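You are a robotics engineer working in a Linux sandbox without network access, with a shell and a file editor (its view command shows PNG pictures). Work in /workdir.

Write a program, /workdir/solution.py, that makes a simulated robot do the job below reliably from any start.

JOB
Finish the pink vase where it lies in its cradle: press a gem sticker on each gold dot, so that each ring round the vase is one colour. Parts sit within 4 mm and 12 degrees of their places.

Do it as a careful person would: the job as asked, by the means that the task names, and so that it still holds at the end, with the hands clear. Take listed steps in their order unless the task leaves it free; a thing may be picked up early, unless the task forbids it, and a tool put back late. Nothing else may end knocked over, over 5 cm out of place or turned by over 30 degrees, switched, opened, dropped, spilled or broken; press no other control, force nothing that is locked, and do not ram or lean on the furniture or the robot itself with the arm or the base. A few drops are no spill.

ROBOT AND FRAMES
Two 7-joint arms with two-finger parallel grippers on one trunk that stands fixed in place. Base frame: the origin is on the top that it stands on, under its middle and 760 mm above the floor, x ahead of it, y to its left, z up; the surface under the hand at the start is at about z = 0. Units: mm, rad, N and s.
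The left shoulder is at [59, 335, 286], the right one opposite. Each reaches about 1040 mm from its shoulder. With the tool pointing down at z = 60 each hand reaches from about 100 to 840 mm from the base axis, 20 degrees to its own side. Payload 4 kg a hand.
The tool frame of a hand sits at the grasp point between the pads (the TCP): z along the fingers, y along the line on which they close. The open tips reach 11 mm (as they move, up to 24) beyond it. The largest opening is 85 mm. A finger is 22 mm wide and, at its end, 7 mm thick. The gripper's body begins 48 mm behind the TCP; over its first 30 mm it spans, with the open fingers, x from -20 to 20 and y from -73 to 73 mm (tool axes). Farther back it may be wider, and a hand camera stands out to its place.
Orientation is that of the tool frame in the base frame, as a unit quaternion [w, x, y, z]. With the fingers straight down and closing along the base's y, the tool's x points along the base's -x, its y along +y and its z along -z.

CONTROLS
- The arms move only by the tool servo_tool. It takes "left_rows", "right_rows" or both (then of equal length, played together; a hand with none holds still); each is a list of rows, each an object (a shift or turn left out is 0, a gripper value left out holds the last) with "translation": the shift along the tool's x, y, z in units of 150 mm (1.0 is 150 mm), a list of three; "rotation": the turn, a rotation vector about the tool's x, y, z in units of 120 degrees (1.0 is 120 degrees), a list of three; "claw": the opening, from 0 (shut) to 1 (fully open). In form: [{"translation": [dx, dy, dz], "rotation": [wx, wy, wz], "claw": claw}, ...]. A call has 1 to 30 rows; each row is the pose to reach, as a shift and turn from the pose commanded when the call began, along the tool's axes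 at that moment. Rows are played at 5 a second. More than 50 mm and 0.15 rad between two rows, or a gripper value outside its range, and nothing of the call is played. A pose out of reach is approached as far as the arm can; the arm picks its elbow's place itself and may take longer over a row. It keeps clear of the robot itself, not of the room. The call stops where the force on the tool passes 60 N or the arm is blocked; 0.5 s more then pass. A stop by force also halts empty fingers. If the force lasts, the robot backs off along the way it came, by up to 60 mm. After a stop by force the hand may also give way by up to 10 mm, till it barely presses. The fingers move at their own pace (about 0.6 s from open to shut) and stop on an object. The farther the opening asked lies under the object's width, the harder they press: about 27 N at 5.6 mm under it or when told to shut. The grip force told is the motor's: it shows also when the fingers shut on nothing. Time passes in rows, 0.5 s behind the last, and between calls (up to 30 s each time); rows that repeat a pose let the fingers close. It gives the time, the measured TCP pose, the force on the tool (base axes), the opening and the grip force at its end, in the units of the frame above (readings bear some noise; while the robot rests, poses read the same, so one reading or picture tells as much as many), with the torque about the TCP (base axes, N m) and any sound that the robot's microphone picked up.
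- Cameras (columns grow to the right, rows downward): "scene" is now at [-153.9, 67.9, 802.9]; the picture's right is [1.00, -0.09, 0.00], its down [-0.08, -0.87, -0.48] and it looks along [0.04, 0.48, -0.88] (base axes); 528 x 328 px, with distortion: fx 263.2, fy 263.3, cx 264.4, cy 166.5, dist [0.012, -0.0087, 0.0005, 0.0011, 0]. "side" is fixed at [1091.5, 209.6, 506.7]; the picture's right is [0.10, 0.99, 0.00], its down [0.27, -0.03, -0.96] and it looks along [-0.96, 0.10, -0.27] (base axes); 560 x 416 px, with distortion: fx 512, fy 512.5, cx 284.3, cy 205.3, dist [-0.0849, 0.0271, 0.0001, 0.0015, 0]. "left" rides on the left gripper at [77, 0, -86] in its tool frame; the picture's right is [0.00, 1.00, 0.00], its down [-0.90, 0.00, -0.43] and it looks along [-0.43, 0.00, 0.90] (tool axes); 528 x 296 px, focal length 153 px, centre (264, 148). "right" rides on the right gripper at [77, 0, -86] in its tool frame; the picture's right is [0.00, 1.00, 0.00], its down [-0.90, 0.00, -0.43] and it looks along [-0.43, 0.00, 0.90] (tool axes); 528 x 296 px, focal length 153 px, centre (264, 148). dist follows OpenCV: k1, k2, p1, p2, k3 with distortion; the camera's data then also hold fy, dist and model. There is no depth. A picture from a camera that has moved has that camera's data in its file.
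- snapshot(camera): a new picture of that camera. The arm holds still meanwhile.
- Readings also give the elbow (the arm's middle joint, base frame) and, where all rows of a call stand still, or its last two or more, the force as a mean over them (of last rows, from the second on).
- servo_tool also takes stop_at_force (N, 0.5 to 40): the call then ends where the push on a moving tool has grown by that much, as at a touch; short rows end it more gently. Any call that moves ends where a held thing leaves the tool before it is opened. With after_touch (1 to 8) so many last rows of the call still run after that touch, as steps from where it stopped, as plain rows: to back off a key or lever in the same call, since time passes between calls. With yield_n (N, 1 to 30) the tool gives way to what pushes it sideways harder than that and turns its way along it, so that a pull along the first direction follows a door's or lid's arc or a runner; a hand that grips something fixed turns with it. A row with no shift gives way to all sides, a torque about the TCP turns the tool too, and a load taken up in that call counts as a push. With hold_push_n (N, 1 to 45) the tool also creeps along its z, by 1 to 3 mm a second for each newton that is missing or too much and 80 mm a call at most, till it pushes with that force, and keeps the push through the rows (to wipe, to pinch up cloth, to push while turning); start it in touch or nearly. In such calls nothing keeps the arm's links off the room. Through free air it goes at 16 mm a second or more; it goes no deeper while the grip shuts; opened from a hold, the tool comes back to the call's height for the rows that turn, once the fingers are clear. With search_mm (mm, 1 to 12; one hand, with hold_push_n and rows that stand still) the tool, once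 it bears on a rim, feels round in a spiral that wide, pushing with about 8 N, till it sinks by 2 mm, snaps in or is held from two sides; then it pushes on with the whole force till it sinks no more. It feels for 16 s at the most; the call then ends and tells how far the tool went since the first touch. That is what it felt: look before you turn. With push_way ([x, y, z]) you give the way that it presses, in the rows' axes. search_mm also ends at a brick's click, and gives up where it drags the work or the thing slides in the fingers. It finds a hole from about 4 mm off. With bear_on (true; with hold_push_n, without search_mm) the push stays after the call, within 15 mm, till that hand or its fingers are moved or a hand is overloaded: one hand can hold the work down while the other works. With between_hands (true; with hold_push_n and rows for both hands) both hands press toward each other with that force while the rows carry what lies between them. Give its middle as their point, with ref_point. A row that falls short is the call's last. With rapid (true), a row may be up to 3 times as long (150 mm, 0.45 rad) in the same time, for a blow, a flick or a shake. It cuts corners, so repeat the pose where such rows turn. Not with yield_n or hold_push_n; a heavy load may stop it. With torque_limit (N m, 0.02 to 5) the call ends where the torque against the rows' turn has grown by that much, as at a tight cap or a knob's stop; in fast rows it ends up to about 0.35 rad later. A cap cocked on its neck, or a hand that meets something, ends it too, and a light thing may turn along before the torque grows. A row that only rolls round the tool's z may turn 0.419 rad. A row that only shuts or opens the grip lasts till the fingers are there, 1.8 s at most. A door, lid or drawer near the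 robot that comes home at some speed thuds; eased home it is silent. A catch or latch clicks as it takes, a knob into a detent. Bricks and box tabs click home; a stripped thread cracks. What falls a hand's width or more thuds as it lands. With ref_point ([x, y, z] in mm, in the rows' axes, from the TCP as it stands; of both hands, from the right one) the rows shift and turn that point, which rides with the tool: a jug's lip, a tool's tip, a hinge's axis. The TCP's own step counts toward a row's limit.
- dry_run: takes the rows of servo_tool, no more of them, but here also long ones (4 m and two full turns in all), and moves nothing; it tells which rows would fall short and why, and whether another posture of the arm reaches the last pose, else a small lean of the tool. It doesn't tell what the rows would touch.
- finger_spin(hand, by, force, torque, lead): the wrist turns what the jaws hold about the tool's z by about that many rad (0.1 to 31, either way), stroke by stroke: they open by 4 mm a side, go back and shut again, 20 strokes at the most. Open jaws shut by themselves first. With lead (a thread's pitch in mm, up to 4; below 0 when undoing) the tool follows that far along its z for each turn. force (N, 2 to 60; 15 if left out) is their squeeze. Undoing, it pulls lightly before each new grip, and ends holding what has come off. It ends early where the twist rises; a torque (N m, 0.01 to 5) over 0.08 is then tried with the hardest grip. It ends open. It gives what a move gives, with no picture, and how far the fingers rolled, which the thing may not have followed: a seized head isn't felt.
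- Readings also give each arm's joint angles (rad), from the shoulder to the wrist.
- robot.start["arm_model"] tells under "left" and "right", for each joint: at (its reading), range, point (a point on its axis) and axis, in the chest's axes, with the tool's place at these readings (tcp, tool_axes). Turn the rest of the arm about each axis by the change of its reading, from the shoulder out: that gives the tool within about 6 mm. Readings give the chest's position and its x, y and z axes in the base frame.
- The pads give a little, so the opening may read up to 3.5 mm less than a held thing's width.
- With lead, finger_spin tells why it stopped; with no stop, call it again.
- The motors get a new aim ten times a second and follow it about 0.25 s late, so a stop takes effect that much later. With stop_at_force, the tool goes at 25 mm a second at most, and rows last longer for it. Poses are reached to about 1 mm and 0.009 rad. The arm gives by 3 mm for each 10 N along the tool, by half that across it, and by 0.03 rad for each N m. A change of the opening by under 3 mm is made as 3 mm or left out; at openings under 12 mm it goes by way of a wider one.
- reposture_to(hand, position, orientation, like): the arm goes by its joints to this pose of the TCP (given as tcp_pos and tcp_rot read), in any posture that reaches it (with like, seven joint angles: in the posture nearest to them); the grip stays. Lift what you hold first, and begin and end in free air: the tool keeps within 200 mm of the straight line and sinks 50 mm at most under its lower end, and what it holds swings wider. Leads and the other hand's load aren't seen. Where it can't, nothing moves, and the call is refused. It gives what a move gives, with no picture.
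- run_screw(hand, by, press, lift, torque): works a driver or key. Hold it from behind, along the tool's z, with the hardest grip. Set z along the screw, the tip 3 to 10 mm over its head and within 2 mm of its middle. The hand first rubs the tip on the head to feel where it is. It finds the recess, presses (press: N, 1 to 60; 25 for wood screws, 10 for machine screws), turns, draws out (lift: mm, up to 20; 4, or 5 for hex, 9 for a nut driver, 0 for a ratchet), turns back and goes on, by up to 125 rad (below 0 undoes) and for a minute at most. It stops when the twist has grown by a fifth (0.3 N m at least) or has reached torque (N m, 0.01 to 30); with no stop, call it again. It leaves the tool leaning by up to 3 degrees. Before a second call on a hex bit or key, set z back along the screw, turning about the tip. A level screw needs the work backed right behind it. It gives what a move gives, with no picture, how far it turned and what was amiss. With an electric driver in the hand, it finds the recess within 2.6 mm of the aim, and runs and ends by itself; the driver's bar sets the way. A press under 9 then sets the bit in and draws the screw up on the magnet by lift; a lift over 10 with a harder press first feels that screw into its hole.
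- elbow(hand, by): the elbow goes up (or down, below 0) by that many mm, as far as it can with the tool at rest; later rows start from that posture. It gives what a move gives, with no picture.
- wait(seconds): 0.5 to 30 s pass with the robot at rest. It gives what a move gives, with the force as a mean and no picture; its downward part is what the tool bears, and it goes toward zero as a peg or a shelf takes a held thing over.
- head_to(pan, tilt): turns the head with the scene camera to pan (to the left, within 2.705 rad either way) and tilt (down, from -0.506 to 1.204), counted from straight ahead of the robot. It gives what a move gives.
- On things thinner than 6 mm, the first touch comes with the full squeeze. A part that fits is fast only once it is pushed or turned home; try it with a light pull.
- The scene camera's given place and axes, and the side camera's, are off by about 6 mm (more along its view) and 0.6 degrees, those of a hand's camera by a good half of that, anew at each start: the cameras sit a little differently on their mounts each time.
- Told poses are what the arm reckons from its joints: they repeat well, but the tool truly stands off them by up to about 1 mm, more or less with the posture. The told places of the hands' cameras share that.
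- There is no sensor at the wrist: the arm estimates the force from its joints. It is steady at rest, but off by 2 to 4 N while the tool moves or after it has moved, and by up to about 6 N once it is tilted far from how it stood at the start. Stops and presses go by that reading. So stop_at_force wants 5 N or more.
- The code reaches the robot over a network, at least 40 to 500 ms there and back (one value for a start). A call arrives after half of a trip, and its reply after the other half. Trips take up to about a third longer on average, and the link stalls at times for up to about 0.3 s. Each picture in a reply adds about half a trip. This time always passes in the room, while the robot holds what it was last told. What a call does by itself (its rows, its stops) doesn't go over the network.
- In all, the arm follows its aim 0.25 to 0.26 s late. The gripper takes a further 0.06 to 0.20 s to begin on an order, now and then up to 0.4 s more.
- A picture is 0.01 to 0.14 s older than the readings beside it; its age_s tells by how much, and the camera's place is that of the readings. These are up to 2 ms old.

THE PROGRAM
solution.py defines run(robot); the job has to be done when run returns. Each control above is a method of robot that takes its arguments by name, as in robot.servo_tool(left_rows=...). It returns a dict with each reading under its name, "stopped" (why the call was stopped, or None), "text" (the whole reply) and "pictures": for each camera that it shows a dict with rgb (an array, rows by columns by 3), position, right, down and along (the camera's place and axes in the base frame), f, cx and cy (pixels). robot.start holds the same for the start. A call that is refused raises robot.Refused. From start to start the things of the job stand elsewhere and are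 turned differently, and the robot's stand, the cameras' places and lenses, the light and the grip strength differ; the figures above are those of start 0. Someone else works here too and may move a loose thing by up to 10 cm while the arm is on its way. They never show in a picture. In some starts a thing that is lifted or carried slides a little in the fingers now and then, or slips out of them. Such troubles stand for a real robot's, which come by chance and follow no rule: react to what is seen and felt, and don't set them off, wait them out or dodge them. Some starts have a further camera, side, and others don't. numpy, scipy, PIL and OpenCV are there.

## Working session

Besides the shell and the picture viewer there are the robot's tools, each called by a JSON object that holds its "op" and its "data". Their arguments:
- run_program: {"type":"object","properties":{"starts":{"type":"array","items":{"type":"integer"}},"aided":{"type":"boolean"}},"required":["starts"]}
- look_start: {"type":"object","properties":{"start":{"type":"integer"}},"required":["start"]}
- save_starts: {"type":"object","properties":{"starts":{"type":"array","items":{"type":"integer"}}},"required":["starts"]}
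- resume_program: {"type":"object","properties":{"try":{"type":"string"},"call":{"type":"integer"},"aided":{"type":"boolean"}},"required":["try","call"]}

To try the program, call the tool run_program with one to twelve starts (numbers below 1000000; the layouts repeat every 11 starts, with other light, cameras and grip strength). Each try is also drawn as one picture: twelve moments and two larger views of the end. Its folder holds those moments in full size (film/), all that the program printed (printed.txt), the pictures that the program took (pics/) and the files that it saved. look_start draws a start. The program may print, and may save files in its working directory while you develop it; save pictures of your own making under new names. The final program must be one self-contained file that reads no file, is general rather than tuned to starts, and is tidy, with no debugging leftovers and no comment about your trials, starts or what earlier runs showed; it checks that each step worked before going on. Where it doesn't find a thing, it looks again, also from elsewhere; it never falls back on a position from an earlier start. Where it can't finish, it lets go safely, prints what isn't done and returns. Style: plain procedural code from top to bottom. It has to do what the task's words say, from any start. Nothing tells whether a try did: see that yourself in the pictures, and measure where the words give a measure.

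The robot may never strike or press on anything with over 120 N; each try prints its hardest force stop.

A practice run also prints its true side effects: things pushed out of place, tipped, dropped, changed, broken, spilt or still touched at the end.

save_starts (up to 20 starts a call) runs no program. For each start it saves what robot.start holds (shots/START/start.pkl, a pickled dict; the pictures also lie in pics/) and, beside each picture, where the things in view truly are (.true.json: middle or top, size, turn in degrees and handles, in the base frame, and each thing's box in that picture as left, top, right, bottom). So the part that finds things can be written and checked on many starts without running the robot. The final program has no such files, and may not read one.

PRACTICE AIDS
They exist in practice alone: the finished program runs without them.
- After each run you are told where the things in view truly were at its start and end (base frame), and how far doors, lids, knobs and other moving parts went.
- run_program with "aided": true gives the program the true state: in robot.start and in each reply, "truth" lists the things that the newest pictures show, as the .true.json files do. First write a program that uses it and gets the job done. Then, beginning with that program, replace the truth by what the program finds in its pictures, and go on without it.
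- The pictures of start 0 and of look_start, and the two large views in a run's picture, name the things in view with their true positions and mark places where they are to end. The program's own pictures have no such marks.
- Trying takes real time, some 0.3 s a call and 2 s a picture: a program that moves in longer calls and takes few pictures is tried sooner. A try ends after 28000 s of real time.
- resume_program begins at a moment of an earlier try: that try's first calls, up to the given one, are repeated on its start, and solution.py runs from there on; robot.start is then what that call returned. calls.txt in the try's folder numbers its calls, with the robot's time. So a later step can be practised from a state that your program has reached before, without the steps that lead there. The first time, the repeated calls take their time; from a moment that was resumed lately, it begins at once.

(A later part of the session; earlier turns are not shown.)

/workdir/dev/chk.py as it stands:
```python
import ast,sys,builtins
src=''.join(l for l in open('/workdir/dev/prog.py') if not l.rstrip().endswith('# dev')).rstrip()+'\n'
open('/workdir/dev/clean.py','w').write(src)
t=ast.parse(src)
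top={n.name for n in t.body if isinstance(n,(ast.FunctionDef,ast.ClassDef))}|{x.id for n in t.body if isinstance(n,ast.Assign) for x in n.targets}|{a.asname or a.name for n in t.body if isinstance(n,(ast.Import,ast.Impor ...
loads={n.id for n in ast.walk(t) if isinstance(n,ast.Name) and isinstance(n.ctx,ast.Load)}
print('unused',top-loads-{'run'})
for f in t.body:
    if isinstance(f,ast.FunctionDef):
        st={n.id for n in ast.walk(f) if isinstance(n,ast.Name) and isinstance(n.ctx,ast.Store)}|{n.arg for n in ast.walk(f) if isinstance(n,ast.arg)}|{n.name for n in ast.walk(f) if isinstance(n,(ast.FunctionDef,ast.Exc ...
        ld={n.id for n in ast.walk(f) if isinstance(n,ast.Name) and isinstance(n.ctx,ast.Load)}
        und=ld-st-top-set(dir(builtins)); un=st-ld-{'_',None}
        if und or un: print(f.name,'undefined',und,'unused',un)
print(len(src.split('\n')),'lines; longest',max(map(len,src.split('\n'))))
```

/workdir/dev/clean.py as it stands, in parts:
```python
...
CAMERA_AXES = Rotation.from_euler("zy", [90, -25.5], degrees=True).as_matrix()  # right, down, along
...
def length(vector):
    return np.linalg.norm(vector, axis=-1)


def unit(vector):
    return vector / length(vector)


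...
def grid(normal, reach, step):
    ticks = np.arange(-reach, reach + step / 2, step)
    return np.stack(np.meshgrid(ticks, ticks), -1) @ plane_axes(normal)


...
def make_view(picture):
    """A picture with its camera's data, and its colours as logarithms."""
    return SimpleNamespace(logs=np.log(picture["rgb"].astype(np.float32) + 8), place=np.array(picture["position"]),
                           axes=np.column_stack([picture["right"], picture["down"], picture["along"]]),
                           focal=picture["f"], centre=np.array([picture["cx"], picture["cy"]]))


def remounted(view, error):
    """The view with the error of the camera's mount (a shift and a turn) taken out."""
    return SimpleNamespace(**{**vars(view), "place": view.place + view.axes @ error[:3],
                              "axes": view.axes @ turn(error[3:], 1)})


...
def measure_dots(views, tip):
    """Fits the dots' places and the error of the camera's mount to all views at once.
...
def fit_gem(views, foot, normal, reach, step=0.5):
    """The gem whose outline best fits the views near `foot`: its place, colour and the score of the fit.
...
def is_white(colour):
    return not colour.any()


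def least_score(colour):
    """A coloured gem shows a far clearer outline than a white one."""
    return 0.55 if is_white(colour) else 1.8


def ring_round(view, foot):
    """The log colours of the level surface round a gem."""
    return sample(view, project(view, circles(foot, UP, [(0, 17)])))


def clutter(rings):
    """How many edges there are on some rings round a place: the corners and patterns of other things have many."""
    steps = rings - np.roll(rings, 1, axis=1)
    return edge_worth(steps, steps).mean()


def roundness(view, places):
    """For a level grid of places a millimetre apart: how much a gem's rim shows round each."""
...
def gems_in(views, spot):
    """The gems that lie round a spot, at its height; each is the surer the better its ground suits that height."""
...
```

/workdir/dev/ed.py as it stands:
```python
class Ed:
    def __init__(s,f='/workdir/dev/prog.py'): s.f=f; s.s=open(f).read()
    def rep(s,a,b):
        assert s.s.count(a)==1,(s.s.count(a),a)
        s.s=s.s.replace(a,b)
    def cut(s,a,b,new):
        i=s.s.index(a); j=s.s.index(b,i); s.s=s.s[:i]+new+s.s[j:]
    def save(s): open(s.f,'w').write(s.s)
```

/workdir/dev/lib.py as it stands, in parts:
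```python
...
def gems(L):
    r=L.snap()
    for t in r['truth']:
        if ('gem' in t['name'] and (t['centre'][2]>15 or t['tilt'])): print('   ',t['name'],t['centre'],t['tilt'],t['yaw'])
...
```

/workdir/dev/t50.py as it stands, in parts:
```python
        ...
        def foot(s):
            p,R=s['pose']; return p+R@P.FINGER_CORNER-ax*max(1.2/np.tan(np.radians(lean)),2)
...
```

View /workdir/dev/z.png

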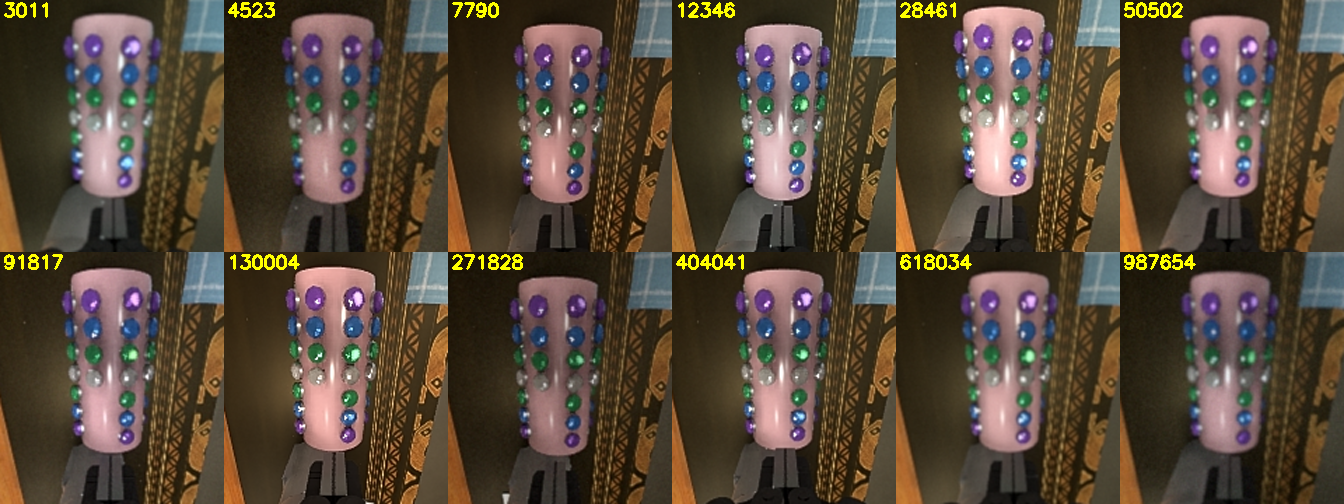

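```bash
cd /workdir/dev; cat > t61.py <<'E'
import json,cv2,glob,numpy as np,prog as P
np.set_printoptions(precision=2,suppress=True,linewidth=200)
def load(d,n,hand):
    j=json.load(open(f'{d}/pics/{n:03d}_{hand}.json')); j['rgb']=cv2.imread(f'{d}/pics/{n:03d}_{hand}.png')[...,::-1]
    return P.make_view(j)
d='../runs/041_start987654'
V=[load(d,n,'right') for n in (16,18,22,25,27,30)]
v=V[-1]; A=v.axes@P.CAMERA_AXES.T; place=v.place-A@P.CAMERA_PLACE
dots,err=P.measure_dots(V,place+A@P.SEEN_TIP); print(len(dots),err)
for ns in ((48,51,56),(494,497,500)):
    W=[P.remounted(load(d,n,'right'),err) for n in ns]
    for z in (9,0):
        for g in P.gems_in(W,np.array([70,-180.,z])):
            r=np.array([P.ring_round(w,g.foot) for w in W])
            print(ns[0],g.foot,g.colour,'score %.2f sure %.2f ring %.2f clutter %.2f'%(g.score,g.sureness,np.nanmedian(r),P.clutter(r)))
im=np.hstack([cv2.imread(f'{d}/pics/{n:03d}_right.png')[0:230,130:400] for n in (51,224,497,502)])
cv2.imwrite('z.png',cv2.resize(im,None,fx=1.3,fy=1.3,interpolation=cv2.INTER_CUBIC))
E
python t61.py
```

```text
11 [ 1.61 -0.77 -0.42  0.    0.    0.  ]
48 [ 115.29 -165.76    9.  ] [-0.79  0.62] score 2.36 sure 2.40 ring 4.98 clutter 0.25
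48 [  98.72 -212.93    9.  ] [0.48 0.88] score 2.59 sure 2.60 ring 4.87 clutter 0.29
48 [  54.45 -197.56    9.  ] [-0.77  0.64] score 2.39 sure 2.45 ring 4.81 clutter 0.24
48 [  10.43 -182.41    9.  ] [-0.76  0.66] score 2.30 sure 2.39 ring 4.95 clutter 0.21
48 [ 116.78 -167.35    0.  ] [-0.78  0.63] score 2.07 sure 1.75 ring 4.96 clutter 0.31
48 [  99.66 -216.27    0.  ] [0.48 0.88] score 2.26 sure 1.95 ring 4.84 clutter 0.31
48 [  71.26 -149.59    0.  ] [0. 0.] score 0.70 sure 0.43 ring 4.86 clutter 0.28
48 [  54.   -200.19    0.  ] [-0.78  0.63] score 2.09 sure 1.81 ring 4.82 clutter 0.27
48 [   8.1  -184.61    0.  ] [-0.76  0.65] score 1.99 sure 1.72 ring 4.96 clutter 0.27
494 [  72.1 -150.3    9. ] [0. 0.] score 0.70 sure 0.72 ring 4.87 clutter 0.28
494 [  71.32 -149.97    0.  ] [0. 0.] score 0.69 sure 0.42 ring 4.85 clutter 0.27
```

View /workdir/dev/z.png

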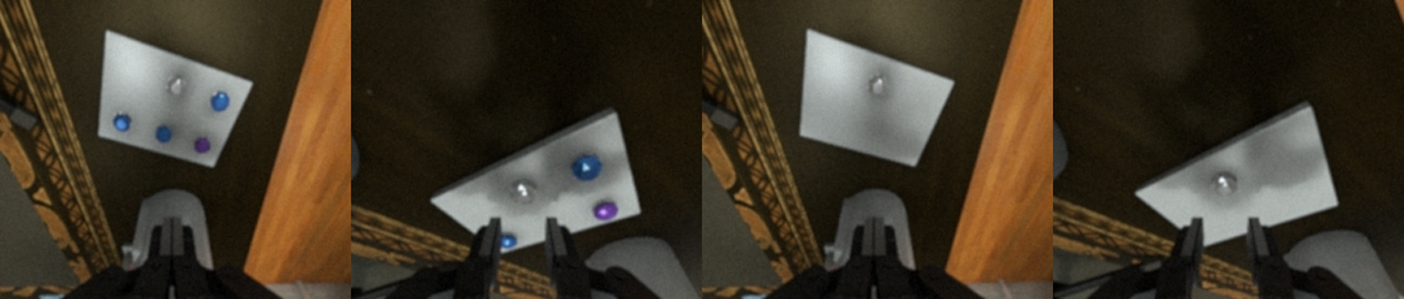

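```bash
cd /workdir/dev; cat > t62.py <<'E'
import json,cv2,glob,os,re,sys,pickle,numpy as np,prog as P
from multiprocessing import Pool
WH={2:[(83,147),(38,712)],3:[(78,149),(80,717)],4:[(59,-163),(101,-702)],5:[(55,-166),(100,-719)],6:[(85,171),(66,703)],7:[(48,188),(76,703)],8:[(71,-150),(54,-704)],9:[(92,-153),(76,-721)],10:[(86,170),(33,712)],0:[(75,164),(52,710)],1:[(34,-147),(87,-702)]}
def load(f):
    j=json.load(open(f[:-3]+'json')); j['rgb']=cv2.imread(f)[...,::-1]
    return P.make_view(j)
def work(d):
    s=int(d.split('start')[1]); W=np.array(WH[s%11],float); hand='left' if W[0,1]>0 else 'right'
    fs=[f for f in sorted(glob.glob(f'{d}/pics/*_{hand}.png')) if not os.path.basename(f).startswith('000')]
    V=[load(f) for f in fs[:22]]
    i=next(k for k,v in enumerate(V) if abs(v.place[1])>700 or abs(v.place[1])<290)
    v=V[i-1]; A=v.axes@P.CAMERA_AXES.T; place=v.place-A@P.CAMERA_PLACE
    dots,err=P.measure_dots(V[i-6:i],place+A@P.SEEN_TIP)
    out=[]
    for k in (i,i+3):
        U=[P.remounted(v,err) for v in V[k:k+3]]
        if min(u.place[2] for u in U)<190: continue
        spot=np.append(U[1].place[:2],0); spot[:2]-=P.unit(spot[:2]-[60,330*np.sign(W[0,1])])*57
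        out.append((d,spot,U,W))
    return out
if __name__=='__main__':
    ds=sorted(glob.glob('../runs/03[3-9]_*')+glob.glob('../runs/04[01]_*')); seen={}
    for d in ds:
        if os.path.exists(d+'/pics/000_scene.png') and len(glob.glob(d+'/pics/*.png'))>18 and not d.split('/')[-1].startswith('035'): seen.setdefault(d.split('start')[1],d)
    R=[]
    for d in seen.values():
        try: R+=work(d)
        except Exception as e: print(d,repr(e))
    for d,spot,U,W in R:
        for u in U: u.logs=u.logs.astype(np.float16)
    print(len(seen),len(R)); pickle.dump(R,open('tile_surveys.pkl','wb'))
E
time python t62.py
cat > t63.py <<'E'
import pickle,numpy as np,prog as P
from multiprocessing import Pool
R=pickle.load(open('tile_surveys.pkl','rb'))
def work(n):
    d,spot,U,W=R[n]; rows=[]
    for u in U: u.logs=u.logs.astype(np.float32)
    for z in (9,0):
        places=spot+P.UP*z+P.grid(P.UP,130,1)
        score=np.mean([P.roundness(v,places) for v in U],axis=0)
        import cv2
        for place in places[(score==cv2.dilate(score,np.ones((17,17))))&(score>0.15)]:
            sh=[v for v in U if np.isfinite(P.ring_round(v,place)).all()]
            if len(sh)<2: continue
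            g=P.fit_gem(sh,P.fit_gem(sh,place,P.UP,7.5,1.5).foot,P.UP,2)
            if g.score<0.45: continue
            rings=np.array([P.ring_round(v,g.foot) for v in sh])
            rows.append((n,z,*g.foot[:2],P.is_white(g.colour),g.score,P.clutter(rings),np.nanmedian(rings),P.length(W-g.foot[:2]).min()))
    return rows
with Pool(2) as p: A=np.array(sum(p.map(work,range(len(R))),[]),float)
np.save('cands.npy',A); print(A.shape)
E
time python t63.py
```

```text
71 142
(36809, 9)
real	1m6.359s
user	1m42.419s
sys	0m2.774s

real	7m40.109s
user	14m42.355s
sys	0m6.374s
```

```bash
cd /workdir/dev; cat > t64.py <<'E'
import pickle,numpy as np
np.set_printoptions(precision=2,suppress=True,linewidth=200)
A=np.load('cands.npy'); R=[(d,s) for d,s,U,W in pickle.load(open('tile_surveys.pkl','rb'))]
n,z,x,y,w,sc,cl,ring,dist=A.T
T=[]
for k in range(len(R)):
    m=np.flatnonzero((n==k)&(z==9)&(dist<4))
    if not len(m): print('none',R[k]); continue
    b=m[np.argmax(sc[m]-cl[m])]; T.append(b)
T=np.array(T)
print('true: score',np.percentile(sc[T],[0,2,10,50,90,100]),'clutter',np.percentile(cl[T],[0,10,50,90,98,100]),'ratio',np.percentile(cl[T]/sc[T],[50,90,95,98,100]),'ring',np.percentile(ring[T],[0,2,50,100]))
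for b in T[np.argsort(-cl[T]/sc[T])[:6]]: print(R[int(n[b])][0][-14:],A[b,2:])
pale=ring>4.4
for lo,ratio,cap in ((.6,.42,.35),(.6,.5,.35),(.6,.5,.4),(.55,.55,.4),(.55,.6,.45)):
    ok=(w==1)&(sc>np.where(pale,lo,1.0))&(cl<np.minimum(cap,ratio*sc))
    F=ok&(dist>12)
    print(lo,ratio,cap,'true',ok[T].sum(),'/',len(T),'false pale',(F&pale&(z==9)).sum(),(F&pale&(z==0)).sum(),'false dark',(F&~pale).sum())
ok=(w==1)&(sc>np.where(pale,.55,1.0))&(cl<np.minimum(.4,.55*sc))&(dist>12)
for b in np.flatnonzero(ok&(z==9))[:14]: print(R[int(n[b])][0][-12:],A[b,2:])
E
python t64.py
```

```text
true: score [0.65 0.65 0.79 0.89 0.99 1.13] clutter [0.05 0.13 0.19 0.25 0.3  0.37] ratio [0.22 0.3  0.33 0.38 0.44] ring [4.7  4.82 5.22 5.57]
s/034_start152 [  92.44 -152.78    1.      0.85    0.37    4.82    0.49]
s/040_start207 [  91.67 -152.28    1.      0.75    0.32    4.7     0.79]
41_start987654 [  71.9  -150.41    1.      0.69    0.29    4.87    0.99]
/041_start4523 [ 82.83 147.84   1.     0.85   0.31   5.1    0.85]
41_start271828 [ 47.58 187.81   1.     0.81   0.28   4.76   0.46]
s/037_start173 [  70.13 -150.59    1.      0.84    0.28    4.9     1.05]
0.6 0.42 0.35 true 139 / 142 false pale 0 0 false dark 0
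0.6 0.5 0.35 true 141 / 142 false pale 0 0 false dark 0
0.6 0.5 0.4 true 142 / 142 false pale 0 1 false dark 1
0.55 0.55 0.4 true 142 / 142 false pale 5 6 false dark 1
0.55 0.6 0.45 true 142 / 142 false pale 60 46 false dark 12
033_start128 [101.09 171.17   1.     0.73   0.4    5.39  55.69]
034_start144 [ -16.16 -161.35    1.      0.7     0.37    5.17   52.17]
036_start155 [ -15.76 -160.89    1.      0.74    0.39    5.21   51.66]
037_start166 [  -7.21 -153.13    1.      0.72    0.37    5.08   41.66]
037_start166 [ -12.17 -189.35    1.      0.75    0.39    5.11   62.65]
040_start205 [109.64 173.26   1.     1.08   0.4    4.34  63.38]
```

```bash
cd /workdir/dev; python - <<'E'
from ed import Ed
e=Ed()
e.rep('''    """The gems that lie round a spot, at its height; each is the surer the better its ground suits that height."""
''','''    """The gems that lie round a spot, at its height; each is the surer the better its ground suits that height.

    A white gem's outline is too faint to tell its height, so its ground has to suit.
    """
''')
e.cut('''            gem.sureness = gem.score - edges''','''    return gems


def tiles_in''','''            suits = on_tile == (spot[2] > 0)
            gem.sureness = gem.score - edges + 0.3 * suits
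            if is_white(gem.colour):
                plain = suits and gem.score > (0.6 if on_tile else 1.0) and edges < min(0.38, 0.5 * gem.score)
            else:
                plain = gem.score > least_score(gem.colour) and edges < gem.score - 1.6
            if plain:
                gems.append(gem)
''')
e.save()
E
python chk.py; cp prog.py prog_v8.py; cp clean.py ../solution.py; diff final_v7.py ../solution.py; python t61.py | grep "0. 0."
```

```text
unused set()
1134 lines; longest 128
771c771,774
<     """The gems that lie round a spot, at its height; each is the surer the better its ground suits that height."""
---
>     """The gems that lie round a spot, at its height; each is the surer the better its ground suits that height.
> 
>     A white gem's outline is too faint to tell its height, so its ground has to suit.
>     """
782,784c785,791
<             gem.sureness = gem.score - edges + 0.3 * (on_tile == (spot[2] > 0))
<             most_edges = min(0.35, 0.42 * gem.score) if is_white(gem.colour) else gem.score - 1.6
<             if gem.score > max(least_score(gem.colour), 0.6 if on_tile else 1.0) and edges < most_edges:
---
>             suits = on_tile == (spot[2] > 0)
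>             gem.sureness = gem.score - edges + 0.3 * suits
>             if is_white(gem.colour):
>                 plain = suits and gem.score > (0.6 if on_tile else 1.0) and edges < min(0.38, 0.5 * gem.score)
>             else:
>                 plain = gem.score > least_score(gem.colour) and edges < gem.score - 1.6
>             if plain:
48 [  72.06 -150.66    9.  ] [0. 0.] score 0.69 sure 0.69 ring 4.86 clutter 0.30
494 [  72.1 -150.3    9. ] [0. 0.] score 0.70 sure 0.72 ring 4.87 clutter 0.28
```

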